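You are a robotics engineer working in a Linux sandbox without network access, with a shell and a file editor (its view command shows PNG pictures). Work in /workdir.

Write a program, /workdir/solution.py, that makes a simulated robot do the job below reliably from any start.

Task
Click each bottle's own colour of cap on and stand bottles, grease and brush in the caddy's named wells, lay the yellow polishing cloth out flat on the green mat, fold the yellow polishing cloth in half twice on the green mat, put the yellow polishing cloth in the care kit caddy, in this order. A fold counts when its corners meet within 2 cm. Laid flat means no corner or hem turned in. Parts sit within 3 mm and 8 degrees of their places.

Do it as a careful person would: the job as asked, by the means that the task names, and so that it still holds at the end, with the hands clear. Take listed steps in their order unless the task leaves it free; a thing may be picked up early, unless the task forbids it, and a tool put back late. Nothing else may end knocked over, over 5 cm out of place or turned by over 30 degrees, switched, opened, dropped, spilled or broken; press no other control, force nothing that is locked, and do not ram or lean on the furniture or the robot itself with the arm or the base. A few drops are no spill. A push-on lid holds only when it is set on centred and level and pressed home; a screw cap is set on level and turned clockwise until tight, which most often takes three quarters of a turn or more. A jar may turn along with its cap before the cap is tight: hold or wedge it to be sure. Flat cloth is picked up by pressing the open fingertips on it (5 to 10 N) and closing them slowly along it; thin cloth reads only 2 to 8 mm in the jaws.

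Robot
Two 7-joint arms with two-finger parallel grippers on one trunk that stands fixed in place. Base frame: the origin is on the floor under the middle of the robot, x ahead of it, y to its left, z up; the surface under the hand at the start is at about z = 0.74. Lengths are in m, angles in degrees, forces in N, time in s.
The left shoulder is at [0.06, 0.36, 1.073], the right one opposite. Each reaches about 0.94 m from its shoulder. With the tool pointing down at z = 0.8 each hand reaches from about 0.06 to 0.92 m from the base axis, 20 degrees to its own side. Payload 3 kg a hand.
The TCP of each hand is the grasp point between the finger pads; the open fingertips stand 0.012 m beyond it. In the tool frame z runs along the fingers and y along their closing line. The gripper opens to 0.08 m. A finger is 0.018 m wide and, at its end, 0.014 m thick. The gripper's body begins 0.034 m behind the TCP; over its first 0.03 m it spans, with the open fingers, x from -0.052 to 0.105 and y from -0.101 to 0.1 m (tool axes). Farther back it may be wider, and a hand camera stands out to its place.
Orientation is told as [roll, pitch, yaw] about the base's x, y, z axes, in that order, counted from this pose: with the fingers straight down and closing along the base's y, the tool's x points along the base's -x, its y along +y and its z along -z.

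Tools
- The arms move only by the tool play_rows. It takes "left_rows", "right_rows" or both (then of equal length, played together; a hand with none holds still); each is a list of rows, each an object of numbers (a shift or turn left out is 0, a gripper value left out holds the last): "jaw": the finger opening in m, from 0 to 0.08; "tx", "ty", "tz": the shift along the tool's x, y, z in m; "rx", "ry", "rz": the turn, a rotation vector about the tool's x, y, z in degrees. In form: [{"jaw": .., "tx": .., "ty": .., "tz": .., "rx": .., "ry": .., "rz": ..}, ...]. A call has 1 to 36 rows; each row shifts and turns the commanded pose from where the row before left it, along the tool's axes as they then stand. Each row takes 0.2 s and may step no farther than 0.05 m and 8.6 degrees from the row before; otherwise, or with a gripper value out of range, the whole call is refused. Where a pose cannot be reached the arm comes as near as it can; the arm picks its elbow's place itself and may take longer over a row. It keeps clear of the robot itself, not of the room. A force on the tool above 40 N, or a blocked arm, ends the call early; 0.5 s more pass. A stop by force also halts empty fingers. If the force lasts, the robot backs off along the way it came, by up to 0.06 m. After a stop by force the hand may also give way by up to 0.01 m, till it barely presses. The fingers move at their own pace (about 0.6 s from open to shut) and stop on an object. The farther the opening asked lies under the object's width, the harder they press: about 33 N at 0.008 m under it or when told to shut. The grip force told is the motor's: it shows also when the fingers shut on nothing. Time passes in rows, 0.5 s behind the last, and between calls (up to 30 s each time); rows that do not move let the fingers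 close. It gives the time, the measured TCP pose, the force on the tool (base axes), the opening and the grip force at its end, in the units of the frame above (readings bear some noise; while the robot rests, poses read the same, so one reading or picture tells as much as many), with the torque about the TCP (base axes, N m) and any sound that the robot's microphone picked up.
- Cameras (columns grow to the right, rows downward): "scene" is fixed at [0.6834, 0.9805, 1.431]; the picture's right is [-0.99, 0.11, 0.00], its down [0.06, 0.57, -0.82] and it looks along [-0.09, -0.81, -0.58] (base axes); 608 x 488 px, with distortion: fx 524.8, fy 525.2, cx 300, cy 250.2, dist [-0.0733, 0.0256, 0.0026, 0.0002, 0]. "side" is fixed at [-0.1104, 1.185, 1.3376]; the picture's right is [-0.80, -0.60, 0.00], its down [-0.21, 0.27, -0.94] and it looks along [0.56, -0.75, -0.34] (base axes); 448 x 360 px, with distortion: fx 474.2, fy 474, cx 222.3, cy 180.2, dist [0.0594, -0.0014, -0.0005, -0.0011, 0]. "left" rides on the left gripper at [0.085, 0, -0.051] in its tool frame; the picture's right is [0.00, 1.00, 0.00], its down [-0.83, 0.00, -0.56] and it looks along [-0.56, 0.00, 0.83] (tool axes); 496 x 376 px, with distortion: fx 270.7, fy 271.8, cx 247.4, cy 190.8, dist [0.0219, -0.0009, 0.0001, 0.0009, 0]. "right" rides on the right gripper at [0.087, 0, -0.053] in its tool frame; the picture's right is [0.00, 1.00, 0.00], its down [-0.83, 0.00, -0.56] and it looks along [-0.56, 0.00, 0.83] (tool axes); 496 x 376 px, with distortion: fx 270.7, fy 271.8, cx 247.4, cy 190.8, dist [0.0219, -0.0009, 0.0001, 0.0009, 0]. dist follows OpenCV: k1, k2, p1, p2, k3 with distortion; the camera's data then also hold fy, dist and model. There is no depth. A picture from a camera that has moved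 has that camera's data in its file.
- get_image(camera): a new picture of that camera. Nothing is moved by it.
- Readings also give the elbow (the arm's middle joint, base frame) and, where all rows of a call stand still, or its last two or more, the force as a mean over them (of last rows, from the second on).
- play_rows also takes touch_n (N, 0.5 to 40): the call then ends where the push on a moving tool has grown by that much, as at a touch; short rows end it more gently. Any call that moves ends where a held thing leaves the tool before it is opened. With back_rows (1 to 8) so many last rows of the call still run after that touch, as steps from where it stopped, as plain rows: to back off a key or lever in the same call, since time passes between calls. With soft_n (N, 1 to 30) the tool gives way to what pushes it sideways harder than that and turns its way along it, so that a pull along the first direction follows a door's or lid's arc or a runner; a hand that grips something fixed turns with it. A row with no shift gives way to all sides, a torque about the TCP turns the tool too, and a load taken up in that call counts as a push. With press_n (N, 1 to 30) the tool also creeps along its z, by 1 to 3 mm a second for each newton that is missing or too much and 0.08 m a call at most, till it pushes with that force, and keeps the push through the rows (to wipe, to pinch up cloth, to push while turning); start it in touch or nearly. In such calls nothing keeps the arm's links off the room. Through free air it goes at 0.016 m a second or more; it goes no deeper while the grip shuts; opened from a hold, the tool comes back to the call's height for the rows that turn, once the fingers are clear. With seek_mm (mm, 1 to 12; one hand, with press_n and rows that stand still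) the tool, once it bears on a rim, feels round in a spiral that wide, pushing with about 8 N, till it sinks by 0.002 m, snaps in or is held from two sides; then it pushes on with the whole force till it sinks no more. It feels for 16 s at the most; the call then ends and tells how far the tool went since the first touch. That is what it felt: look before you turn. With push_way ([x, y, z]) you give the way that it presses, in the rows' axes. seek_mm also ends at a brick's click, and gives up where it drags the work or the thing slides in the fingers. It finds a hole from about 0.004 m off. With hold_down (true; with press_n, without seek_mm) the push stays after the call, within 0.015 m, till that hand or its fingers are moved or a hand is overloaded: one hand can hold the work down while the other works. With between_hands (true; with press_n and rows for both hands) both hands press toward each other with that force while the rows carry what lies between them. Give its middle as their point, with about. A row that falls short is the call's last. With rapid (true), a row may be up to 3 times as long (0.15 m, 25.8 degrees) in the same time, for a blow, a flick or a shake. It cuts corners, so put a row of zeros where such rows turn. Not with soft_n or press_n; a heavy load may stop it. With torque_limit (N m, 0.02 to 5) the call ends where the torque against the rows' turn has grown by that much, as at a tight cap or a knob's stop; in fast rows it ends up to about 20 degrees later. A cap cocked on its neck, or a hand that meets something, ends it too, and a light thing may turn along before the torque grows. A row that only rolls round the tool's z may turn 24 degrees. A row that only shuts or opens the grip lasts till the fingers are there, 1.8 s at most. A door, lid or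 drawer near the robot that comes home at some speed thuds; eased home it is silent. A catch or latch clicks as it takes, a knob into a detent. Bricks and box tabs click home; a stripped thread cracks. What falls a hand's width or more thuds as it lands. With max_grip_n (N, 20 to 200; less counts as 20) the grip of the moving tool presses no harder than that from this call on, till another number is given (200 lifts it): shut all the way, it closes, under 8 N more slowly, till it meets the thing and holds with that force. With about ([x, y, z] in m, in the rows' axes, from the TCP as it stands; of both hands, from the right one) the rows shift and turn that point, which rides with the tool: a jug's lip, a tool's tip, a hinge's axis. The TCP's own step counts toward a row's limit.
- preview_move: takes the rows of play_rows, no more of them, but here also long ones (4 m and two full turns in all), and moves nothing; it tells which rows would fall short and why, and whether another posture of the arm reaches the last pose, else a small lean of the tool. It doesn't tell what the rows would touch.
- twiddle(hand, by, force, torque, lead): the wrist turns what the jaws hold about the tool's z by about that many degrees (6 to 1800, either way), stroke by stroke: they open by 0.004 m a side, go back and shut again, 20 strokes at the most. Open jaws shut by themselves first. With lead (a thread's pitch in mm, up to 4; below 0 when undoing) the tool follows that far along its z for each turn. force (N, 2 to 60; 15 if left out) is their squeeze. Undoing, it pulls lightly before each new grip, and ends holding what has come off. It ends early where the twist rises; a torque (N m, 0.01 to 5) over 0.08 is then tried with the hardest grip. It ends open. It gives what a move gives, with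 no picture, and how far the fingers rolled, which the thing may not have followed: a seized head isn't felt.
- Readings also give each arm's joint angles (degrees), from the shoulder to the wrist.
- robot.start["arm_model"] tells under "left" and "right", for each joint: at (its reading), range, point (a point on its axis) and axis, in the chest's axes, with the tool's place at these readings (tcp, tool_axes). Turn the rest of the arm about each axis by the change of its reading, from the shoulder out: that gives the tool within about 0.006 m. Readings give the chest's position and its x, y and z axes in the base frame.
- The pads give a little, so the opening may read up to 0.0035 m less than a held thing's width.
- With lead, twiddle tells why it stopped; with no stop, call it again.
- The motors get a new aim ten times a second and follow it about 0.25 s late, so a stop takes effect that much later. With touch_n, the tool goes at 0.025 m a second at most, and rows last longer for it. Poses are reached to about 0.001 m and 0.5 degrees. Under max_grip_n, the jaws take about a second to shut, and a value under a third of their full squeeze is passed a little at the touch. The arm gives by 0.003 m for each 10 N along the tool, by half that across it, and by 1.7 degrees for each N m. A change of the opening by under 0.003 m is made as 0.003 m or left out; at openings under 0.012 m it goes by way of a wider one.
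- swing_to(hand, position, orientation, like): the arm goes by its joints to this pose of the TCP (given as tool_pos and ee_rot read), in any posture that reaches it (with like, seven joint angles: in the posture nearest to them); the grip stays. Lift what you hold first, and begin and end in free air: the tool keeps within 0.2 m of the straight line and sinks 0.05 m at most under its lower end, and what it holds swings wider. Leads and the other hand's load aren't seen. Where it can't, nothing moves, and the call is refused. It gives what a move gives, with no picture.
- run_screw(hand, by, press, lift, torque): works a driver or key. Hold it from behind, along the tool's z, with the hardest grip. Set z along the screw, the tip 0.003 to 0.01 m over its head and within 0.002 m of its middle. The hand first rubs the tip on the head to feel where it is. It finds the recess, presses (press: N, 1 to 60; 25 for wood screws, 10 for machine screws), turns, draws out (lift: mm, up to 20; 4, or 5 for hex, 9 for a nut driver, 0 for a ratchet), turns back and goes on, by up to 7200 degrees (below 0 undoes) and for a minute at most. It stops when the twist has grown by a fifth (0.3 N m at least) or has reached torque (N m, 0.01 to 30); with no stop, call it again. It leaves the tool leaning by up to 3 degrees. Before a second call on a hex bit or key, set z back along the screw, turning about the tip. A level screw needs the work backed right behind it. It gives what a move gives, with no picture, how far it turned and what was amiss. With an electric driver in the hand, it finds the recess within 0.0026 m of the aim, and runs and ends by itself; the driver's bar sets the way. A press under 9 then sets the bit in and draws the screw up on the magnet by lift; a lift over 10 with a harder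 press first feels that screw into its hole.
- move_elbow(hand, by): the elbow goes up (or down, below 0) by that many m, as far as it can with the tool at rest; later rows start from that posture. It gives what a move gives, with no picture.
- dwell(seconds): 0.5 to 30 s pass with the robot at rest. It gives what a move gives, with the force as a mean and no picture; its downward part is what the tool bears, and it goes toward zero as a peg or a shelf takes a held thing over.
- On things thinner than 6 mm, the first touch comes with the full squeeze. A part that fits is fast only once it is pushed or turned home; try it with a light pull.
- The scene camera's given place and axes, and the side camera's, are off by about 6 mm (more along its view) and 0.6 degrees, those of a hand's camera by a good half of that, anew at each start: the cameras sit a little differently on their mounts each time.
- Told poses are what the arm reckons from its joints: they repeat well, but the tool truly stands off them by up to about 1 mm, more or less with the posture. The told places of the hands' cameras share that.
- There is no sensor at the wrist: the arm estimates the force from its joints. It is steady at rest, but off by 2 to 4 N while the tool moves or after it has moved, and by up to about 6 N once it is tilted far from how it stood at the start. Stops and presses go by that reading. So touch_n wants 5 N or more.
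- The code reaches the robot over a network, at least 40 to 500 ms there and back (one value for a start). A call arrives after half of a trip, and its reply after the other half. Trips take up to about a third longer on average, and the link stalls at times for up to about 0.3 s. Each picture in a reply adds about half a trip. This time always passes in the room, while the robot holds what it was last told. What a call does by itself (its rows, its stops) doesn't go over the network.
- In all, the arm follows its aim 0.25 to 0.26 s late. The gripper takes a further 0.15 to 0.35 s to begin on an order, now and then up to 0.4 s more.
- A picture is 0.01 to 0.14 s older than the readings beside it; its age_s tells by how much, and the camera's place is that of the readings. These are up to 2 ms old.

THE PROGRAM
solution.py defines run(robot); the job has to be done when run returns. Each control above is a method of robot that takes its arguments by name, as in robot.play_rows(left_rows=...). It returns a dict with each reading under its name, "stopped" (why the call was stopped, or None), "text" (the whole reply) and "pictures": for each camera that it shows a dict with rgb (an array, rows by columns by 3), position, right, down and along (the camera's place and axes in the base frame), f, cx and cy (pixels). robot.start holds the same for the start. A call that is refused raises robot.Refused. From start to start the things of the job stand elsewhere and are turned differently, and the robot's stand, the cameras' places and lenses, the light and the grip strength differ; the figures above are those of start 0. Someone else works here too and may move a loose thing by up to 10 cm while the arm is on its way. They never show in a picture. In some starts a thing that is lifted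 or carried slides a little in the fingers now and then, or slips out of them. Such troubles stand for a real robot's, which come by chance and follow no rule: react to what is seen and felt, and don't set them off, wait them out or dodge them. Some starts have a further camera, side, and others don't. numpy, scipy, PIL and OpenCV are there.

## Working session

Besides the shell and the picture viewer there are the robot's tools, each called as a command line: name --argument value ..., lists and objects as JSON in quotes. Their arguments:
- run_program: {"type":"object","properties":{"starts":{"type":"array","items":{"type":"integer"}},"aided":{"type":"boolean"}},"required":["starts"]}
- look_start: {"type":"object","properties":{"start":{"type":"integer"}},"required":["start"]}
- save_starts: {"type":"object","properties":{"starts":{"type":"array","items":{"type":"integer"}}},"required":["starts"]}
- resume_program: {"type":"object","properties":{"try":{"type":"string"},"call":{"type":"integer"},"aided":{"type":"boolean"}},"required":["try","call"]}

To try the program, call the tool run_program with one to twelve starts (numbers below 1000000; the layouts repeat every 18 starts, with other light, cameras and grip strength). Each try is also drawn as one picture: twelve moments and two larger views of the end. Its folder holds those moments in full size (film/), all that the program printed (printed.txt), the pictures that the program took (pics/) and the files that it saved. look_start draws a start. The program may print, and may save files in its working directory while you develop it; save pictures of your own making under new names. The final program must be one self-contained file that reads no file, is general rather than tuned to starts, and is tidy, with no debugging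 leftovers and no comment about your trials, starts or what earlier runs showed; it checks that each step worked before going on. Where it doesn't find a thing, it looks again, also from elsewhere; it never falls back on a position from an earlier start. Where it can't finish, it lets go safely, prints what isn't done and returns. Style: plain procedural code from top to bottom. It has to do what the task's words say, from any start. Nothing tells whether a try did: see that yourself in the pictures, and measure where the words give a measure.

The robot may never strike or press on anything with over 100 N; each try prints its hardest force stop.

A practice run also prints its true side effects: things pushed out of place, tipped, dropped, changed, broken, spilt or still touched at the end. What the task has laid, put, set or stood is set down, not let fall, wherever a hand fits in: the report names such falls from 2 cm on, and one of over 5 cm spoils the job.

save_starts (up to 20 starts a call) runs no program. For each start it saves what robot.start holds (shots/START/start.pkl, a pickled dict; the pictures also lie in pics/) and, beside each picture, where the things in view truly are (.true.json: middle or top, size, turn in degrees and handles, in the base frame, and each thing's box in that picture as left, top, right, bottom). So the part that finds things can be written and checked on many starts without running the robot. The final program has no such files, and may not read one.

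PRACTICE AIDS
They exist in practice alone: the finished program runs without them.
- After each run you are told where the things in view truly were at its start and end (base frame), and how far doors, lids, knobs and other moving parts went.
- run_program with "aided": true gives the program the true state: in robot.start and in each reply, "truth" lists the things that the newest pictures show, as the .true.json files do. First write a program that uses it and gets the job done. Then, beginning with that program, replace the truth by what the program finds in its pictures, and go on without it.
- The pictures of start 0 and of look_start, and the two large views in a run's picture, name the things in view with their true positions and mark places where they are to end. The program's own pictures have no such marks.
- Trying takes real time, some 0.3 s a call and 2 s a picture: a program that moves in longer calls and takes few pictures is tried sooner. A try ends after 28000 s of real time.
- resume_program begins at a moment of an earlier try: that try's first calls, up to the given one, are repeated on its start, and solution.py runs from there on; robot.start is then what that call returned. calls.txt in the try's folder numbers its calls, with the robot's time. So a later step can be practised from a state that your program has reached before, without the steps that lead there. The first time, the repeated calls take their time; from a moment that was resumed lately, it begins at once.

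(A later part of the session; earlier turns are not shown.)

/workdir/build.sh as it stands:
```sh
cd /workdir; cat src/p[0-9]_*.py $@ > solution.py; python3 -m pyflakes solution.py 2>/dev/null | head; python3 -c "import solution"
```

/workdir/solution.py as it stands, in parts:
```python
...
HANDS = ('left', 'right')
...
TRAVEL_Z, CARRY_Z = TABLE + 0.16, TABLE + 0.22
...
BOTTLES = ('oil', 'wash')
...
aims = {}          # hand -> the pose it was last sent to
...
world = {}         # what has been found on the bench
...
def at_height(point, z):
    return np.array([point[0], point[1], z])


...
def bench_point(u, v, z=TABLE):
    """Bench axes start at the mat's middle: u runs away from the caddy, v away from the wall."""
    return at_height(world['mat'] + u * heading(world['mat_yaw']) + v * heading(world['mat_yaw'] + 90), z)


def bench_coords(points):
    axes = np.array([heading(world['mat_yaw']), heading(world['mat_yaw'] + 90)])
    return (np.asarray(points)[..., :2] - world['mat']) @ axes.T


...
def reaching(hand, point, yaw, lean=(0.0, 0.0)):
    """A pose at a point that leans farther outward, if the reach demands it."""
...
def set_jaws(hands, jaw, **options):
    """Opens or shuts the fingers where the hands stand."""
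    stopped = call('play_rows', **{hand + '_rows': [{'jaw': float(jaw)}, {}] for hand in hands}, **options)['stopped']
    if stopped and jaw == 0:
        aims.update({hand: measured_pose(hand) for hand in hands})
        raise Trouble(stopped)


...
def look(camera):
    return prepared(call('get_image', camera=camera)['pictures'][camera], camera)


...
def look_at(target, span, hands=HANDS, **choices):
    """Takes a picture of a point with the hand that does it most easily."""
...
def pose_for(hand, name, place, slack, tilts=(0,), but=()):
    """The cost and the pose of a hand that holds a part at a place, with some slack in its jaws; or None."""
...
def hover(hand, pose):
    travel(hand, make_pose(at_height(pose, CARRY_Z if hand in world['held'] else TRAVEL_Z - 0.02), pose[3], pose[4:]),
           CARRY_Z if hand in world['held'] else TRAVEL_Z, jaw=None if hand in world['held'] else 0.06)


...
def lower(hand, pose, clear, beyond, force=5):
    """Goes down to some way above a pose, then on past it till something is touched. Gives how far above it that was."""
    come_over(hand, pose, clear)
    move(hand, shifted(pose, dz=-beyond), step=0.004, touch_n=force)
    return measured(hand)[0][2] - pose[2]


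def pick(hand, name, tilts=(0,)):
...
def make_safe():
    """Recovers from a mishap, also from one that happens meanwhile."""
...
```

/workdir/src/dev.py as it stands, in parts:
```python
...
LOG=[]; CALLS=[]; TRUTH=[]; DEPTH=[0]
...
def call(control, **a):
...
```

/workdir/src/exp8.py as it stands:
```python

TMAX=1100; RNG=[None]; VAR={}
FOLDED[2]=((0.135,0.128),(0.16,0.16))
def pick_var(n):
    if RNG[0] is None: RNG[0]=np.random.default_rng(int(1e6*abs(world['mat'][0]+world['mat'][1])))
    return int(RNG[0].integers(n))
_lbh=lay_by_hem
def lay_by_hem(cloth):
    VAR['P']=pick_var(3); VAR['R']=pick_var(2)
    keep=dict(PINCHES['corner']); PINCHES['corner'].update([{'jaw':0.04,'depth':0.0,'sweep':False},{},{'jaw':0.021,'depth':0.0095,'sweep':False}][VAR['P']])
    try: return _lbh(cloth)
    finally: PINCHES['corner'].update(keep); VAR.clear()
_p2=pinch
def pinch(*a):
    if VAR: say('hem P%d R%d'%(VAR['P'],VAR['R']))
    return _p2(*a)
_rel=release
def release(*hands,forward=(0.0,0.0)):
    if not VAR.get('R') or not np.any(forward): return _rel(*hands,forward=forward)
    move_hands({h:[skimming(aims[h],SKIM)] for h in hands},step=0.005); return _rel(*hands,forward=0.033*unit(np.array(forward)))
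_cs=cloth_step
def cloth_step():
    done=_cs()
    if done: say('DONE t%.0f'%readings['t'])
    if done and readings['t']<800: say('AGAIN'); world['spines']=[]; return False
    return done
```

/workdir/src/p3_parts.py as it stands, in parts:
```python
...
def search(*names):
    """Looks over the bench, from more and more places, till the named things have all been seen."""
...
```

View /workdir/v/a.png

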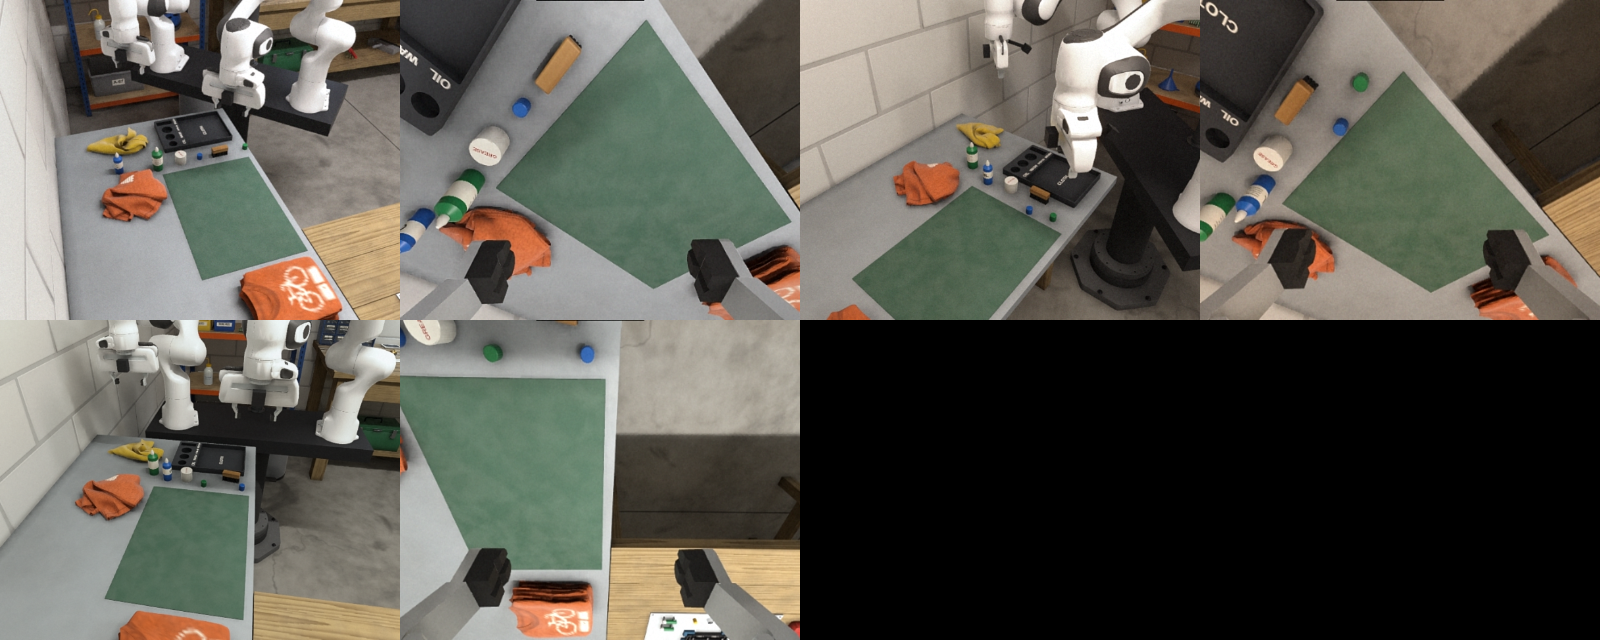

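```bash
cd /workdir && cat >> src/exp8.py <<'E'
TMAX=1000
def drops():
    make_safe()
    for name in ('brush','grease',BOTTLES[pick_var(2)]):
        try:
            world['stowed'].discard(name); hand=min(HANDS,key=lambda h:(pose_for(h,name,world['parts'][name],0.016) or [99])[0]); pick(hand,name)
            spot=bench_point(RNG[0].uniform(-0.36,-0.12),RNG[0].uniform(-0.15,0.06))
            hover(hand,reaching(hand,at_height(spot,CARRY_Z),aims[hand][3])); set_jaws([hand],0.07); del world['held'][hand]; call('dwell',seconds=2.0)
            look(hand); look_at(spot,0.3); t=[t for t in TRUTH if name in t['name'].lower() and 'cap' not in t['name']]
            print('DROP',name,'#%d'%(len(LOG)-1),bench_coords(spot).round(3),t)
        except Trouble as e: print('drop failed',e); make_safe()
_pc=pack_cloth
def pack_cloth():
    try: _pc()
    except (SystemError,Trouble) as e: print('END',e)
    drops()
E
bash build.sh src/dev.py src/exp8.py; python3 -c "import ast;ast.parse(open('solution.py').read())"; python3 -m pyflakes solution.py 2>/dev/null | head
```

```text
(no output)
```

run_program --starts '[18,19,20,21,22,23,24,25,26,27,28,31]' --aided true

```text
start 18: the program ran to its end; ended at 1040 s after 468 calls; force stops 0; side effects: none; picture: runs/070_start18/film.png
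truly, at the start (base frame, m): oil bottle middle [0.67, 0.079, 0.784], turned -101.0 degrees; wash bottle middle [0.637, 0.018, 0.789], turned -35.0 degrees; grease tub middle [0.605, 0.12, 0.759], turned -133.0 degrees; chain brush middle [0.541, 0.165, 0.758], turned -118.0 degrees; bottle cap middle [0.451, 0.236, 0.75], turned 122.0 degrees; bottle cap middle [0.406, 0.271, 0.75], turned 111.0 degrees; yellow polishing cloth middle [0.589, -0.128, 0.756], its own corners [[0.588, -0.158, 0.741], [0.513, -0.096, 0.741], [0.575, -0.187, 0.772], [0.7, -0.217, 0.741]], 27% lying open; green mat top [0.709, 0.38, 0.742], turned 135.0 degrees; care kit caddy top [0.377, 0.121, 0.744], turned -135.0 degrees; care kit caddy middle [0.408, 0.09, 0.751], turned -135.0 degrees; orange t-shirt middle [0.799, 0.089, 0.762], its own corners (two of the hem, then the upper outer ends) [[0.818, 0.141, 0.743], [0.8, 0.082, 0.742], [0.732, 0.11, 0.741], [0.911, 0.039, 0.741]], the middle of its top edge [0.792, 0.032, 0.742], 22% lying open
truly, at the end (base frame, m): oil bottle middle [0.647, 0.306, 0.758], turned -28.0 degrees; wash bottle middle [0.494, 0.039, 0.793], turned -45.0 degrees; grease tub middle [0.461, 0.006, 0.763], turned -103.0 degrees; chain brush middle [0.427, -0.025, 0.762], turned -135.0 degrees; bottle cap middle [0.665, 0.339, 0.758], turned 152.0 degrees; bottle cap middle [0.494, 0.039, 0.836], turned 81.0 degrees; yellow polishing cloth middle [0.645, 0.339, 0.743], its own corners [[0.66, 0.533, 0.744], [0.832, 0.321, 0.754], [0.633, 0.149, 0.753], [0.456, 0.35, 0.749]], 99% lying open; green mat top [0.709, 0.38, 0.742], turned 135.0 degrees; care kit caddy top [0.377, 0.121, 0.744], turned -135.0 degrees; orange t-shirt middle [0.799, 0.09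, 0.762], its own corners (two of the hem, then the upper outer ends) [[0.819, 0.142, 0.743], [0.8, 0.082, 0.742], [0.732, 0.11, 0.741], [0.911, 0.039, 0.741]], the middle of its top edge [0.792, 0.032, 0.742], 22% lying open; care kit caddy middle [0.408, 0.09, 0.751], turned -135.0 degrees

start 19: the program ran to its end; ended at 1061 s after 503 calls; force stops 0; side effects: none; picture: runs/070_start19/film.png
truly, at the start (base frame, m): oil bottle middle [0.608, 0.11, 0.784], turned -133.0 degrees; wash bottle middle [0.654, 0.0, 0.789], turned 94.0 degrees; grease tub middle [0.544, 0.149, 0.759], turned -122.0 degrees; chain brush middle [0.477, 0.229, 0.758], turned -60.0 degrees; bottle cap middle [0.408, 0.288, 0.75], turned -146.0 degrees; bottle cap middle [0.438, 0.323, 0.75], turned 42.0 degrees; yellow polishing cloth middle [0.632, -0.114, 0.755], its own corners [[0.617, -0.138, 0.741], [0.556, -0.068, 0.741], [0.617, -0.172, 0.759], [0.7, -0.228, 0.741]], 28% lying open; green mat top [0.709, 0.38, 0.742], turned 135.0 degrees; care kit caddy top [0.377, 0.121, 0.744], turned -135.0 degrees; care kit caddy middle [0.408, 0.09, 0.751], turned -135.0 degrees; orange t-shirt middle [0.799, 0.089, 0.762], its own corners (two of the hem, then the upper outer ends) [[0.818, 0.141, 0.743], [0.8, 0.082, 0.742], [0.732, 0.11, 0.741], [0.911, 0.039, 0.741]], the middle of its top edge [0.792, 0.032, 0.742], 22% lying open
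truly, at the end (base frame, m): oil bottle middle [0.524, 0.07, 0.788], turned -123.0 degrees; wash bottle middle [0.493, 0.039, 0.793], turned 85.0 degrees; grease tub middle [0.46, 0.007, 0.763], turned -102.0 degrees; chain brush middle [0.429, -0.026, 0.762], turned -135.0 degrees; bottle cap middle [0.524, 0.07, 0.826], turned -162.0 degrees; bottle cap middle [0.493, 0.039, 0.836], turned 32.0 degrees; yellow polishing cloth middle [0.586, 0.237, 0.749], its own corners [[0.553, 0.159, 0.741], [0.555, 0.394, 0.752], [0.497, 0.333, 0.743], [0.602, 0.185, 0.744]], 39% lying open; green mat top [0.709, 0.38, 0.742], turned 135.0 degrees; care kit caddy top [0.377, 0.121, 0.744], turned -135.0 degrees; care kit caddy middle [0.408, 0.09, 0.751], turned -135.0 degrees; orange t-shirt middle [0.799, 0.089, 0.762], its own corners (two of the hem, then the upper outer ends) [[0.818, 0.141, 0.743], [0.8, 0.082, 0.742], [0.732, 0.11, 0.741], [0.911, 0.039, 0.741]], the middle of its top edge [0.792, 0.032, 0.742], 22% lying open

start 20: the program ran to its end; ended at 970 s after 479 calls; force stops 0; side effects: none; picture: runs/070_start20/film.png
truly, at the start (base frame, m): oil bottle middle [0.584, 0.092, 0.784], turned 117.0 degrees; wash bottle middle [0.718, -0.047, 0.789], turned -63.0 degrees; grease tub middle [0.553, 0.138, 0.759], turned -136.0 degrees; chain brush middle [0.521, 0.214, 0.758], turned -149.0 degrees; bottle cap middle [0.453, 0.256, 0.75], turned -6.0 degrees; bottle cap middle [0.428, 0.301, 0.75], turned 95.0 degrees; yellow polishing cloth middle [0.664, -0.158, 0.754], its own corners [[0.65, -0.181, 0.741], [0.594, -0.101, 0.741], [0.666, -0.245, 0.763], [0.742, -0.27, 0.741]], 28% lying open; green mat top [0.709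, 0.38, 0.742], turned 135.0 degrees; care kit caddy top [0.377, 0.121, 0.744], turned -135.0 degrees; care kit caddy middle [0.408, 0.09, 0.751], turned -135.0 degrees; orange t-shirt middle [0.799, 0.089, 0.762], its own corners (two of the hem, then the upper outer ends) [[0.818, 0.141, 0.743], [0.8, 0.082, 0.742], [0.732, 0.11, 0.741], [0.911, 0.039, 0.741]], the middle of its top edge [0.792, 0.032, 0.742], 22% lying open
truly, at the end (base frame, m): oil bottle middle [0.629, 0.365, 0.757], turned 141.0 degrees; wash bottle middle [0.494, 0.038, 0.793], turned -43.0 degrees; grease tub middle [0.461, 0.005, 0.763], turned -135.0 degrees; chain brush middle [0.429, -0.026, 0.762], turned -135.0 degrees; bottle cap middle [0.653, 0.395, 0.757], turned 141.0 degrees; bottle cap middle [0.494, 0.038, 0.836], turned 95.0 degrees; yellow polishing cloth middle [0.369, 0.118, 0.749], its own corners [[0.372, 0.21, 0.751], [0.374, 0.211, 0.75], [0.374, 0.213, 0.745], [0.359, 0.199, 0.751]], 26% lying open; green mat top [0.709, 0.38, 0.742], turned 135.0 degrees; care kit caddy top [0.377, 0.12, 0.744], turned -135.0 degrees; orange t-shirt middle [0.799, 0.089, 0.762], its own corners (two of the hem, then the upper outer ends) [[0.818, 0.141, 0.743], [0.8, 0.082, 0.742], [0.732, 0.11, 0.741], [0.911, 0.039, 0.741]], the middle of its top edge [0.792, 0.032, 0.742], 22% lying open; care kit caddy middle [0.408, 0.089, 0.751], turned -135.0 degrees

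start 21: the program ran to its end; ended at 1059 s after 489 calls; force stops 0; side effects: none; picture: runs/070_start21/film.png
truly, at the start (base frame, m): oil bottle middle [0.531, 0.209, 0.784], turned 16.0 degrees; wash bottle middle [0.45, 0.25, 0.789], turned 35.0 degrees; grease tub middle [0.587, 0.103, 0.759], turned -133.0 degrees; chain brush middle [0.779, -0.045, 0.758], turned 76.0 degrees; bottle cap middle [0.342, 0.255, 0.75], turned -21.0 degrees; bottle cap middle [0.563, 0.165, 0.75], turned 30.0 degrees; yellow polishing cloth middle [0.571, -0.099, 0.755], its own corners [[0.567, -0.127, 0.741], [0.505, -0.051, 0.741], [0.522, -0.148, 0.746], [0.665, -0.21, 0.741]], 29% lying open; green mat top [0.709, 0.38, 0.742], turned 135.0 degrees; care kit caddy top [0.377, 0.121, 0.744], turned -135.0 degrees; orange t-shirt middle [0.799, 0.089, 0.762], its own corners (two of the hem, then the upper outer ends) [[0.818, 0.141, 0.743], [0.8, 0.082, 0.742], [0.732, 0.11, 0.741], [0.911, 0.039, 0.741]], the middle of its top edge [0.792, 0.032, 0.742], 22% lying open; care kit caddy middle [0.408, 0.09, 0.751], turned -135.0 degrees
truly, at the end (base frame, m): oil bottle middle [0.549, 0.114, 0.784], turned 73.0 degrees; wash bottle middle [0.493, 0.04, 0.793], turned 26.0 degrees; grease tub middle [0.461, 0.006, 0.763], turned -123.0 degrees; chain brush middle [0.429, -0.026, 0.762], turned 46.0 degrees; bottle cap middle [0.549, 0.114, 0.822], turned -44.0 degrees; bottle cap middle [0.493, 0.04, 0.836], turned 31.0 degrees; yellow polishing cloth middle [0.374, 0.119, 0.749], its own corners [[0.377, 0.21, 0.745], [0.373, 0.214, 0.746], [0.372, 0.214, 0.748], [0.356, 0.202, 0.754]], 26% lying open; green mat top [0.709, 0.38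, 0.742], turned 135.0 degrees; care kit caddy top [0.377, 0.121, 0.744], turned -135.0 degrees; care kit caddy middle [0.408, 0.09, 0.751], turned -135.0 degrees; orange t-shirt middle [0.799, 0.089, 0.762], its own corners (two of the hem, then the upper outer ends) [[0.818, 0.141, 0.743], [0.8, 0.082, 0.742], [0.732, 0.11, 0.741], [0.911, 0.039, 0.741]], the middle of its top edge [0.792, 0.032, 0.742], 22% lying open

start 22: the program ran to its end; ended at 1042 s after 458 calls; force stops 0; side effects: none; picture: runs/070_start22/film.png
truly, at the start (base frame, m): oil bottle middle [0.797, -0.101, 0.784], turned -41.0 degrees; wash bottle middle [0.719, 0.009, 0.789], turned 12.0 degrees; grease tub middle [0.65, 0.063, 0.759], turned -115.0 degrees; chain brush middle [0.55, 0.169, 0.758], turned -133.0 degrees; bottle cap middle [0.602, 0.113, 0.75], turned -6.0 degrees; bottle cap middle [0.472, 0.238, 0.75], turned 24.0 degrees; yellow polishing cloth middle [0.673, -0.162, 0.756], its own corners [[0.66, -0.191, 0.741], [0.603, -0.105, 0.741], [0.601, -0.195, 0.776], [0.763, -0.276, 0.744]], 27% lying open; green mat top [0.78, 0.309, 0.742], turned 135.0 degrees; care kit caddy top [0.448, 0.05, 0.744], turned -135.0 degrees; care kit caddy middle [0.479, 0.019, 0.751], turned -135.0 degrees; orange t-shirt middle [0.87, 0.019, 0.762], its own corners (two of the hem, then the upper outer ends) [[0.889, 0.071, 0.743], [0.871, 0.012, 0.742], [0.803, 0.039, 0.741], [0.982, -0.032, 0.741]], the middle of its top edge [0.862, -0.038, 0.742], 22% lying open
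truly, at the end (base frame, m): oil bottle middle [0.639, 0.228, 0.787], turned -24.0 degrees; wash bottle middle [0.565, -0.031, 0.793], turned 22.0 degrees; grease tub middle [0.532, -0.064, 0.763], turned -76.0 degrees; chain brush middle [0.5, -0.096, 0.762], turned -135.0 degrees; bottle cap middle [0.639, 0.228, 0.825], turned 30.0 degrees; bottle cap middle [0.565, -0.031, 0.836], turned 24.0 degrees; yellow polishing cloth middle [0.727, 0.253, 0.743], its own corners [[0.919, 0.25, 0.746], [0.728, 0.445, 0.743], [0.535, 0.251, 0.743], [0.734, 0.065, 0.75]], 100% lying open; green mat top [0.78, 0.309, 0.742], turned 135.0 degrees; care kit caddy top [0.448, 0.05, 0.744], turned -135.0 degrees; orange t-shirt middle [0.87, 0.019, 0.762], its own corners (two of the hem, then the upper outer ends) [[0.889, 0.071, 0.743], [0.871, 0.012, 0.742], [0.803, 0.039, 0.741], [0.982, -0.032, 0.741]], the middle of its top edge [0.862, -0.038, 0.742], 22% lying open; care kit caddy middle [0.479, 0.019, 0.751], turned -135.0 degrees

start 23: the program ran to its end; ended at 1075 s after 493 calls; force stops 0; side effects: none; picture: runs/070_start23/film.png
truly, at the start (base frame, m): oil bottle middle [0.792, -0.112, 0.784], turned 151.0 degrees; wash bottle middle [0.719, -0.002, 0.789], turned -125.0 degrees; grease tub middle [0.67, 0.052, 0.759], turned 162.0 degrees; chain brush middle [0.538, 0.155, 0.758], turned 69.0 degrees; bottle cap middle [0.607, 0.096, 0.75], turned -160.0 degrees; bottle cap middle [0.498, 0.224, 0.75], turned -37.0 degrees; yellow polishing cloth middle [0.684, -0.206, 0.755], its own corners [[0.655, -0.229, 0.744], [0.608, -0.153, 0.741], [0.663, -0.26, 0.748], [0.766, -0.321, 0.741]], 26% lying open; green mat top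 [0.78, 0.309, 0.742], turned 135.0 degrees; care kit caddy top [0.448, 0.05, 0.744], turned -135.0 degrees; care kit caddy middle [0.479, 0.019, 0.751], turned -135.0 degrees; orange t-shirt middle [0.87, 0.019, 0.762], its own corners (two of the hem, then the upper outer ends) [[0.889, 0.071, 0.743], [0.871, 0.012, 0.742], [0.803, 0.039, 0.741], [0.982, -0.032, 0.741]], the middle of its top edge [0.862, -0.038, 0.742], 22% lying open
truly, at the end (base frame, m): oil bottle middle [0.595, -0.001, 0.788], turned -180.0 degrees; wash bottle middle [0.564, -0.032, 0.793], turned -123.0 degrees; grease tub middle [0.531, -0.064, 0.763], turned 162.0 degrees; chain brush middle [0.5, -0.096, 0.762], turned 45.0 degrees; bottle cap middle [0.595, -0.001, 0.826], turned -132.0 degrees; bottle cap middle [0.564, -0.032, 0.836], turned -75.0 degrees; yellow polishing cloth middle [0.716, 0.139, 0.748], its own corners [[0.644, 0.083, 0.743], [0.631, 0.12, 0.741], [0.615, 0.135, 0.741], [0.652, 0.085, 0.741]], 29% lying open; green mat top [0.78, 0.309, 0.742], turned 135.0 degrees; care kit caddy top [0.448, 0.05, 0.744], turned -135.0 degrees; care kit caddy middle [0.479, 0.019, 0.751], turned -135.0 degrees; orange t-shirt middle [0.87, 0.019, 0.762], its own corners (two of the hem, then the upper outer ends) [[0.889, 0.071, 0.743], [0.871, 0.012, 0.742], [0.803, 0.039, 0.741], [0.982, -0.032, 0.741]], the middle of its top edge [0.862, -0.038, 0.742], 22% lying open

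start 24: the program ran to its end; ended at 974 s after 438 calls; force stops 0; side effects: none; picture: runs/070_start24/film.png
truly, at the start (base frame, m): oil bottle middle [0.664, 0.022, 0.784], turned 11.0 degrees; wash bottle middle [0.75, -0.044, 0.789], turned 21.0 degrees; grease tub middle [0.636, 0.086, 0.759], turned -133.0 degrees; chain brush middle [0.582, 0.144, 0.758], turned -174.0 degrees; bottle cap middle [0.518, 0.196, 0.75], turned -165.0 degrees; bottle cap middle [0.418, 0.189, 0.75], turned 37.0 degrees; yellow polishing cloth middle [0.642, -0.204, 0.756], its own corners [[0.623, -0.229, 0.741], [0.576, -0.149, 0.741], [0.638, -0.253, 0.779], [0.732, -0.318, 0.741]], 28% lying open; green mat top [0.78, 0.309, 0.742], turned 135.0 degrees; care kit caddy top [0.448, 0.05, 0.744], turned -135.0 degrees; care kit caddy middle [0.479, 0.019, 0.751], turned -135.0 degrees
truly, at the end (base frame, m): oil bottle middle [0.71, -0.038, 0.755], turned 75.0 degrees; wash bottle middle [0.564, -0.032, 0.793], turned 31.0 degrees; grease tub middle [0.532, -0.065, 0.763], turned -104.0 degrees; chain brush middle [0.498, -0.096, 0.762], turned -135.0 degrees; bottle cap middle [0.747, -0.048, 0.755], turned -105.0 degrees; bottle cap middle [0.564, -0.032, 0.836], turned -63.0 degrees; yellow polishing cloth middle [0.448, 0.048, 0.749], its own corners [[0.458, 0.138, 0.752], [0.453, 0.142, 0.749], [0.462, 0.138, 0.75], [0.431, 0.13, 0.745]], 27% lying open; green mat top [0.78, 0.309, 0.742], turned 135.0 degrees; care kit caddy top [0.448, 0.05, 0.744], turned -135.0 degrees; care kit caddy middle [0.479, 0.019, 0.751], turned -135.0 degrees; orange t-shirt middle [0.87, 0.019, 0.762], its own corners (two of the hem, then the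 upper outer ends) [[0.889, 0.071, 0.743], [0.871, 0.012, 0.742], [0.803, 0.039, 0.741], [0.982, -0.032, 0.741]], the middle of its top edge [0.862, -0.038, 0.742], 22% lying open

start 25: the program ran to its end; ended at 1051 s after 507 calls; force stops 0; side effects: none; picture: runs/070_start25/film.png
truly, at the start (base frame, m): oil bottle middle [0.652, 0.134, 0.784], turned 133.0 degrees; wash bottle middle [0.695, 0.043, 0.789], turned 23.0 degrees; grease tub middle [0.584, 0.177, 0.759], turned -141.0 degrees; chain brush middle [0.506, 0.232, 0.758], turned -135.0 degrees; bottle cap middle [0.546, 0.283, 0.75], turned -92.0 degrees; bottle cap middle [0.485, 0.319, 0.75], turned -60.0 degrees; yellow polishing cloth middle [0.647, -0.129, 0.755], its own corners [[0.639, -0.154, 0.741], [0.584, -0.071, 0.741], [0.601, -0.197, 0.752], [0.744, -0.243, 0.741]], 30% lying open; green mat top [0.744, 0.415, 0.742], turned 135.0 degrees; care kit caddy top [0.413, 0.156, 0.744], turned -135.0 degrees; care kit caddy middle [0.443, 0.125, 0.751], turned -135.0 degrees; orange t-shirt middle [0.834, 0.125, 0.762], its own corners (two of the hem, then the upper outer ends) [[0.854, 0.177, 0.743], [0.836, 0.118, 0.742], [0.768, 0.145, 0.741], [0.947, 0.074, 0.741]], the middle of its top edge [0.827, 0.068, 0.742], 22% lying open
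truly, at the end (base frame, m): oil bottle middle [0.649, 0.235, 0.758], turned 173.0 degrees; wash bottle middle [0.529, 0.076, 0.793], turned 33.0 degrees; grease tub middle [0.496, 0.043, 0.763], turned -102.0 degrees; chain brush middle [0.464, 0.009, 0.762], turned -135.0 degrees; bottle cap middle [0.644, 0.198, 0.758], turned 172.0 degrees; bottle cap middle [0.529, 0.076, 0.836], turned -30.0 degrees; yellow polishing cloth middle [0.67, 0.348, 0.744], its own corners [[0.479, 0.341, 0.741], [0.666, 0.181, 0.752], [0.863, 0.358, 0.743], [0.662, 0.538, 0.743]], 97% lying open; green mat top [0.744, 0.415, 0.742], turned 135.0 degrees; care kit caddy top [0.413, 0.156, 0.744], turned -135.0 degrees; orange t-shirt middle [0.834, 0.125, 0.762], its own corners (two of the hem, then the upper outer ends) [[0.854, 0.177, 0.743], [0.836, 0.118, 0.742], [0.768, 0.145, 0.741], [0.947, 0.074, 0.741]], the middle of its top edge [0.827, 0.068, 0.742], 22% lying open; care kit caddy middle [0.443, 0.125, 0.751], turned -135.0 degrees

start 26: the program ran to its end; ended at 1041 s after 492 calls; force stops 0; side effects: none; picture: runs/070_start26/film.png
truly, at the start (base frame, m): oil bottle middle [0.642, 0.052, 0.784], turned -144.0 degrees; wash bottle middle [0.589, -0.037, 0.789], turned 43.0 degrees; grease tub middle [0.595, 0.087, 0.759], turned 49.0 degrees; chain brush middle [0.538, 0.159, 0.758], turned 99.0 degrees; bottle cap middle [0.506, 0.215, 0.75], turned -51.0 degrees; bottle cap middle [0.685, -0.041, 0.75], turned -105.0 degrees; yellow polishing cloth middle [0.689, -0.172, 0.754], its own corners [[0.671, -0.208, 0.741], [0.602, -0.151, 0.742], [0.738, -0.158, 0.76], [0.832, -0.204, 0.741]], 23% lying open; green mat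 top [0.744, 0.345, 0.742], turned 135.0 degrees; care kit caddy top [0.413, 0.085, 0.744], turned -135.0 degrees; care kit caddy middle [0.443, 0.054, 0.751], turned -135.0 degrees; orange t-shirt middle [0.834, 0.054, 0.762], its own corners (two of the hem, then the upper outer ends) [[0.854, 0.106, 0.743], [0.836, 0.047, 0.742], [0.768, 0.075, 0.741], [0.947, 0.004, 0.741]], the middle of its top edge [0.827, -0.003, 0.742], 22% lying open
truly, at the end (base frame, m): oil bottle middle [0.549, 0.176, 0.755], turned -46.0 degrees; wash bottle middle [0.528, 0.004, 0.793], turned 43.0 degrees; grease tub middle [0.496, -0.029, 0.763], turned 49.0 degrees; chain brush middle [0.464, -0.061, 0.762], turned 46.0 degrees; bottle cap middle [0.576, 0.203, 0.755], turned -46.0 degrees; bottle cap middle [0.528, 0.004, 0.836], turned -105.0 degrees; yellow polishing cloth middle [0.762, 0.243, 0.748], its own corners [[0.686, 0.072, 0.749], [0.753, 0.31, 0.743], [0.862, 0.379, 0.745], [0.684, 0.337, 0.743]], 42% lying open; green mat top [0.744, 0.345, 0.742], turned 135.0 degrees; care kit caddy top [0.413, 0.085, 0.744], turned -135.0 degrees; care kit caddy middle [0.443, 0.054, 0.751], turned -135.0 degrees; orange t-shirt middle [0.831, 0.056, 0.76], its own corners (two of the hem, then the upper outer ends) [[0.855, 0.108, 0.743], [0.837, 0.048, 0.742], [0.767, 0.077, 0.741], [0.943, 0.001, 0.741]], the middle of its top edge [0.825, -0.002, 0.742], 23% lying open

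start 27: the program ran to its end; ended at 1046 s after 461 calls; force stops 0; side effects: none; picture: runs/070_start27/film.png
truly, at the start (base frame, m): oil bottle middle [0.638, 0.045, 0.784], turned -149.0 degrees; wash bottle middle [0.67, -0.01, 0.789], turned 141.0 degrees; grease tub middle [0.559, 0.144, 0.759], turned -133.0 degrees; chain brush middle [0.502, 0.206, 0.758], turned -125.0 degrees; bottle cap middle [0.429, 0.244, 0.75], turned -125.0 degrees; bottle cap middle [0.448, 0.289, 0.75], turned 98.0 degrees; yellow polishing cloth middle [0.673, -0.14, 0.756], its own corners [[0.665, -0.172, 0.743], [0.608, -0.092, 0.741], [0.655, -0.192, 0.755], [0.769, -0.245, 0.741]], 27% lying open; green mat top [0.744, 0.345, 0.742], turned 135.0 degrees; care kit caddy top [0.413, 0.085, 0.744], turned -135.0 degrees; care kit caddy middle [0.443, 0.054, 0.751], turned -135.0 degrees; orange t-shirt middle [0.834, 0.054, 0.762], its own corners (two of the hem, then the upper outer ends) [[0.854, 0.106, 0.743], [0.836, 0.047, 0.742], [0.768, 0.075, 0.741], [0.947, 0.004, 0.741]], the middle of its top edge [0.827, -0.003, 0.742], 22% lying open
truly, at the end (base frame, m): oil bottle middle [0.559, 0.034, 0.788], turned -149.0 degrees; wash bottle middle [0.529, 0.004, 0.793], turned 139.0 degrees; grease tub middle [0.496, -0.029, 0.763], turned -102.0 degrees; chain brush middle [0.465, -0.062, 0.762], turned -135.0 degrees; bottle cap middle [0.559, 0.034, 0.826], turned -84.0 degrees; bottle cap middle [0.529, 0.004, 0.836], turned 106.0 degrees; yellow polishing cloth middle [0.409, 0.088, 0.749], its own corners [[0.408, 0.179, 0.761], [0.393, 0.167, 0.755], [0.411, 0.183, 0.748], [0.409, 0.179, 0.753]], 25% lying open; green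 mat top [0.744, 0.345, 0.742], turned 135.0 degrees; care kit caddy top [0.413, 0.085, 0.744], turned -135.0 degrees; care kit caddy middle [0.443, 0.054, 0.751], turned -135.0 degrees; orange t-shirt middle [0.834, 0.054, 0.762], its own corners (two of the hem, then the upper outer ends) [[0.854, 0.106, 0.743], [0.836, 0.047, 0.742], [0.768, 0.075, 0.741], [0.947, 0.004, 0.741]], the middle of its top edge [0.827, -0.003, 0.742], 22% lying open

start 28: the program ran to its end; ended at 919 s after 418 calls; force stops 0; side effects: none; picture: runs/070_start28/film.png
truly, at the start (base frame, m): oil bottle middle [0.734, 0.008, 0.784], turned -174.0 degrees; wash bottle middle [0.757, -0.062, 0.789], turned -47.0 degrees; grease tub middle [0.537, 0.142, 0.759], turned 44.0 degrees; chain brush middle [0.639, -0.057, 0.758], turned 139.0 degrees; bottle cap middle [0.598, 0.125, 0.75], turned 86.0 degrees; bottle cap middle [0.5, 0.235, 0.75], turned -71.0 degrees; yellow polishing cloth middle [0.672, -0.214, 0.757], its own corners [[0.653, -0.246, 0.741], [0.596, -0.171, 0.741], [0.606, -0.268, 0.791], [0.78, -0.315, 0.741]], 30% lying open; green mat top [0.78, 0.309, 0.742], turned 135.0 degrees; care kit caddy top [0.448, 0.05, 0.744], turned -135.0 degrees; care kit caddy middle [0.479, 0.019, 0.751], turned -135.0 degrees
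truly, at the end (base frame, m): oil bottle middle [0.649, 0.187, 0.757], turned -57.0 degrees; wash bottle middle [0.565, -0.031, 0.793], turned -37.0 degrees; grease tub middle [0.532, -0.064, 0.763], turned 34.0 degrees; chain brush middle [0.499, -0.095, 0.762], turned 45.0 degrees; bottle cap middle [0.675, 0.159, 0.757], turned 43.0 degrees; bottle cap middle [0.565, -0.031, 0.836], turned -111.0 degrees; yellow polishing cloth middle [0.447, 0.053, 0.749], its own corners [[0.428, 0.138, 0.754], [0.456, 0.146, 0.745], [0.458, 0.144, 0.748], [0.451, 0.143, 0.757]], 27% lying open; green mat top [0.78, 0.309, 0.742], turned 135.0 degrees; care kit caddy top [0.448, 0.05, 0.744], turned -135.0 degrees; care kit caddy middle [0.479, 0.019, 0.751], turned -135.0 degrees; orange t-shirt middle [0.87, 0.019, 0.762], its own corners (two of the hem, then the upper outer ends) [[0.889, 0.071, 0.743], [0.871, 0.012, 0.742], [0.803, 0.039, 0.741], [0.982, -0.032, 0.741]], the middle of its top edge [0.862, -0.038, 0.742], 22% lying open

start 31: the program ran to its end; ended at 1118 s after 496 calls; force stops 0; side effects: none; picture: runs/070_start31/film.png
truly, at the start (base frame, m): oil bottle middle [0.501, -0.307, 0.784], turned -174.0 degrees; wash bottle middle [0.473, -0.364, 0.789], turned -130.0 degrees; grease tub middle [0.489, -0.241, 0.759], turned -170.0 degrees; chain brush middle [0.474, -0.086, 0.758], turned 170.0 degrees; bottle cap middle [0.519, -0.046, 0.75], turned -172.0 degrees; bottle cap middle [0.519, -0.176, 0.75], turned 72.0 degrees; yellow polishing cloth middle [0.362, -0.442, 0.755], its own corners [[0.345, -0.456, 0.741], [0.361, -0.363, 0.741], [0.28, -0.47, 0.767], [0.361, -0.592, 0.741]], 29% lying open; green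 mat top [0.77, -0.182, 0.742], turned 90.0 degrees; care kit caddy top [0.352, -0.131, 0.744], turned -180.0 degrees; orange t-shirt middle [0.628, -0.452, 0.762], its own corners (two of the hem, then the upper outer ends) [[0.679, -0.428, 0.743], [0.624, -0.458, 0.742], [0.596, -0.39, 0.741], [0.672, -0.567, 0.741]], the middle of its top edge [0.583, -0.487, 0.742], 22% lying open; care kit caddy middle [0.352, -0.175, 0.751], turned -180.0 degrees
truly, at the end (base frame, m): oil bottle middle [0.419, -0.27, 0.788], turned 176.0 degrees; wash bottle middle [0.377, -0.27, 0.793], turned -121.0 degrees; grease tub middle [0.331, -0.271, 0.763], turned -130.0 degrees; chain brush middle [0.285, -0.271, 0.762], turned -180.0 degrees; bottle cap middle [0.419, -0.27, 0.826], turned 169.0 degrees; bottle cap middle [0.377, -0.27, 0.836], turned 42.0 degrees; yellow polishing cloth middle [0.73, -0.153, 0.745], its own corners [[0.846, -0.302, 0.743], [0.602, -0.258, 0.752], [0.622, 0.003, 0.753], [0.794, -0.044, 0.743]], 89% lying open; green mat top [0.77, -0.182, 0.742], turned 90.0 degrees; care kit caddy top [0.352, -0.131, 0.744], turned -180.0 degrees; care kit caddy middle [0.352, -0.175, 0.751], turned -180.0 degrees
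```

```bash
cd /workdir; cat > t49.py <<'E'
# compact cloth history: t49.py RUN
import re,glob,sys
for f in sorted(glob.glob(f'runs/{sys.argv[1]}_start*/out.txt'),key=lambda f:int(re.search(r'start(\d+)',f)[1])):
    if len(sys.argv)>2 and re.search(r'start(\d+)',f)[1] not in sys.argv[2:]: continue
    o=[]
    for l in open(f):
        l=l.strip()
        m=re.match(r'C\| see #(\d+) t(\d+) open (\S+) area (\S+) (\S+) (.*)',l)
        if m:
            r=m[6]; x=''
            if r.startswith('gap '): x=f'{m[5]} g{r.split()[1]}'
            elif r.startswith('gaps'): x=f'{m[5]} g'+','.join(re.findall(r'\d+',r))
            else: x='%d'%(100*float(m[3]))+('O' if 'OPEN' in r else '')
            if not o: x='t'+m[2]+' '+x
            o.append(f'[{x}]' if len(x)>3 else x)
        elif l.startswith('C| hem P'): o.append('H'+l[8]+l[11])
        elif l.startswith('C| pinch'):
            w=re.findall(r'([lr]) w(\S+)',l); o.append('('+' '.join(a+b for a,b in w)+')') if len(sys.argv)>2 or any(float(b)<1.7 or float(b)>6 for a,b in w) or o[-1] in('F2','ST') else 0
        elif l.startswith('C| '):
            k={'lay_by_corner':'K','take_head':'T','lay_by_side':'S','smooth_corner':'m','fold_once':'F1','fold_twice':'F2','stow_cloth':'ST','AGAIN':'AGAIN'}.get(l[3:])
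            if l.startswith('C| DONE'): k='**'+l[3:]
            if k: o.append(k)
        elif l.startswith(('A step','While','Gave','END','Traceback','Could')):
            t=l.split(': ',1)[-1]; o.append('!'+('slip' if 'left the tool' in l else 'miss' if 'get hold' in l else 'lost' if 'not hold' in l else t[:45]))
        elif l.startswith('The fold'): o.append('X')
    print(re.search(r'start(\d+)',f)[1]+':',' '.join(o))
E
python3 t49.py 070
```

```text
18: [t231 27] K 73 S 74 K (l0.0) !miss 74 K 80 H00 90 H01 [100O] m m [100O] m m [100O] F1 [282x143 g5,6] F2 (l3.7) [149x148 g20] ST (l8.1) [160x149 g43] **DONE t662 AGAIN 26 K 26 S 28 K (l0.0) !miss 28 K 34 S 34 K 75 S 78 H11 98 H11 99O m !END time
19: [t203 28] K 45 S 82 H10 (l0.0 r1.9) !miss 83 H20 90 H00 99O F1 [282x145 g3,5] F2 (l4.1) [151x149 g18] ST (l6.3) [150x139 g26] **DONE t562 AGAIN 26 K 47 S 75 H01 (l0.0 r2.2) !miss 77 H21 (l2.6 r0.0) !miss 77 H21 97 H01 97O F1 [284x141 g15,17] F2 (l2.2) !miss [272x150 g11,16] F2 (l4.1) [166x164 g84] X K (r8.1) !END time
20: !the grease does not go into its well. 28 K 54 S 62 H10 61 K 60 T 57 S 59 H00 (l2.0 r0.0) !miss 59 K (l1.6) 45 T 45 S 96 H21 (l0.0 r0.0) !miss 97 H21 90 H01 98O m m 99O F1 [282x143 g5,9] F2 (l3.9) [148x145 g11] ST (l4.7) [148x143 g21] **DONE t943
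21: !no hand can get at the brush. 28 K 75 S 78 H01 (l0.0 r0.5) !miss 79 H10 98O m m m 99O m 99O H00 [100O] m [100O] F1 [282x144 g5,9] F2 (l2.1) !miss [279x149 g5,5] F2 (l3.2) [155x145 g26] ST (l5.5) [153x142 g24] **DONE t691 AGAIN 25 K 44 S 56 H00 99O m 99O m 99O H20 (l0.0 r0.0) !miss 98O F1 [281x144 g7,10] F2 (l3.9) [145x144 g19] ST (l5.1) !END time
22: [t247 27] K 40 S 74 H10 90 H20 (l0.0 r0.0) !miss 89 H00 96O m m 97 H01 99O m 99O F1 [281x145 g6,13] F2 (l3.8) [145x144 g20] ST (l5.4) [145x144 g22] **DONE t729 AGAIN 25 K 73 S 85 H21 (l0.0 r0.0) !miss 87 H21 (l7.3 r1.6) 98O m m m H01 !END time
23: [t249 26] K 42 S (l8.5 r2.6) 81 H10 (l0.0 r1.1) !miss 80 H20 (l2.6 r0.0) !miss 80 H00 98O F1 [281x145 g6,10] F2 (l3.7) [146x144 g15] ST (l5.9) [145x143 g28] **DONE t601 AGAIN 26 K 78 S 89 H01 (l8.1 r1.1) 99O m 99O m 99O H21 (l0.0 r0.0) !miss 97O F1 [284x145 g6,18] F2 (l3.3) [166x160 g64] X K 28 S 28 K (r0.0) !miss 28 K (r0.0) !miss !END time
24: [t234 28] K 53 S 89 H11 98O F1 [280x146 g3,4] F2 (l6.1) [147x145 g11] ST (l4.9) [146x146 g26] **DONE t510 AGAIN 25 K 79 S 89 H01 (l0.0 r1.9) !miss 87 H21 (l2.3 r0.0) !miss 86 H01 96 H01 (l2.3 r1.5) 98O m 98O F1 [283x144 g2,12] F2 (l3.8) [148x148 g33] ST (l12.5) [151x147 g32] **DONE t944
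25: [t206 30] K 37 S 56 K 48 T 47 S (l0.0 r2.1) !miss 48 T 47 S 96 H10 96 H00 (l0.0 r2.3) !miss 96 H10 (l0.0 r2.5) !miss 95 H20 (l0.0 r0.0) !miss 98 H11 98 H10 (l0.0 r2.5) !miss 96 H01 (l0.0 r2.5) !miss 96 H21 (l0.0 r0.0) !miss 98 H20 98 H01 (l0.0 r2.5) !miss 96 H21 (l0.2 r0.0) !miss !END time
26: [t242 23] K 43 S 55 H01 (l0.0 r1.5) !miss 55 H10 (l0.0 r1.0) !miss 55 K 48 S 49 K 47 H00 (l0.0 r2.0) !miss 48 T 47 S (l0.0 r2.0) !miss 48 T 47 S 50 H10 (l0.0 r3.0) !miss 50 K (l0.0) !miss 50 K (l0.0) !miss 50 K 59 H00 (l0.0 r2.0) !miss 59 H00 (l0.0 r2.0) !miss 59 T (r1.0) 59 S 59 K 45 T 43 S !END time
27: !slip !the brush does not go into its well. !slip 27 K 41 S 67 K 54 S 54 K 75 S (l1.5 r2.5) 99 H00 98 H01 97O m m 98O m 98O H01 (l1.5 r2.2) 95O m 96O F1 [280x143 g9,10] F2 (l4.0) [147x142 g16] ST (l5.9) [148x143 g25] **DONE t988
28: [t227 30] K 43 S 46 H10 49 K (l0.0) !miss 49 K 42 T 41 S 84 K 60 S 71 H01 (l0.0 r1.9) !miss 71 H01 89 H21 (l0.0 r0.0) !miss 89 H21 97O m m 98O F1 [281x144 g3,6] F2 (l3.8) [147x147 g15] ST (l6.8) [154x149 g31] **DONE t889
31: [t242 28] K 34 S 55 K 73 S 68 H21 (l0.3 r0.0) !miss 68 H10 98O m 99O F1 [283x145 g5,6] F2 (r3.8) [147x146 g12] ST (r5.6) [151x138 g23] **DONE t639 AGAIN 26 K !an arm fell short. !an arm fell short. 39 S 39 K !an arm fell short. !an arm fell short. !an arm fell short. !an arm fell short. !an arm fell short. !an arm fell short. !an arm fell short. !an arm fell short. !an arm fell short. !an arm fell short. !an arm fell short. !an arm fell short. !the cloth is not to be seen. 43 T !an arm fell short. !an arm fell short. !an arm fell short. !an arm fell short. !an arm fell short. 41 S 48 K 92 S !an arm fell short. 92 T 91 S 92 K (r0.0) !miss 92 K 54 S (l7.7 r2.4) !END time
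```

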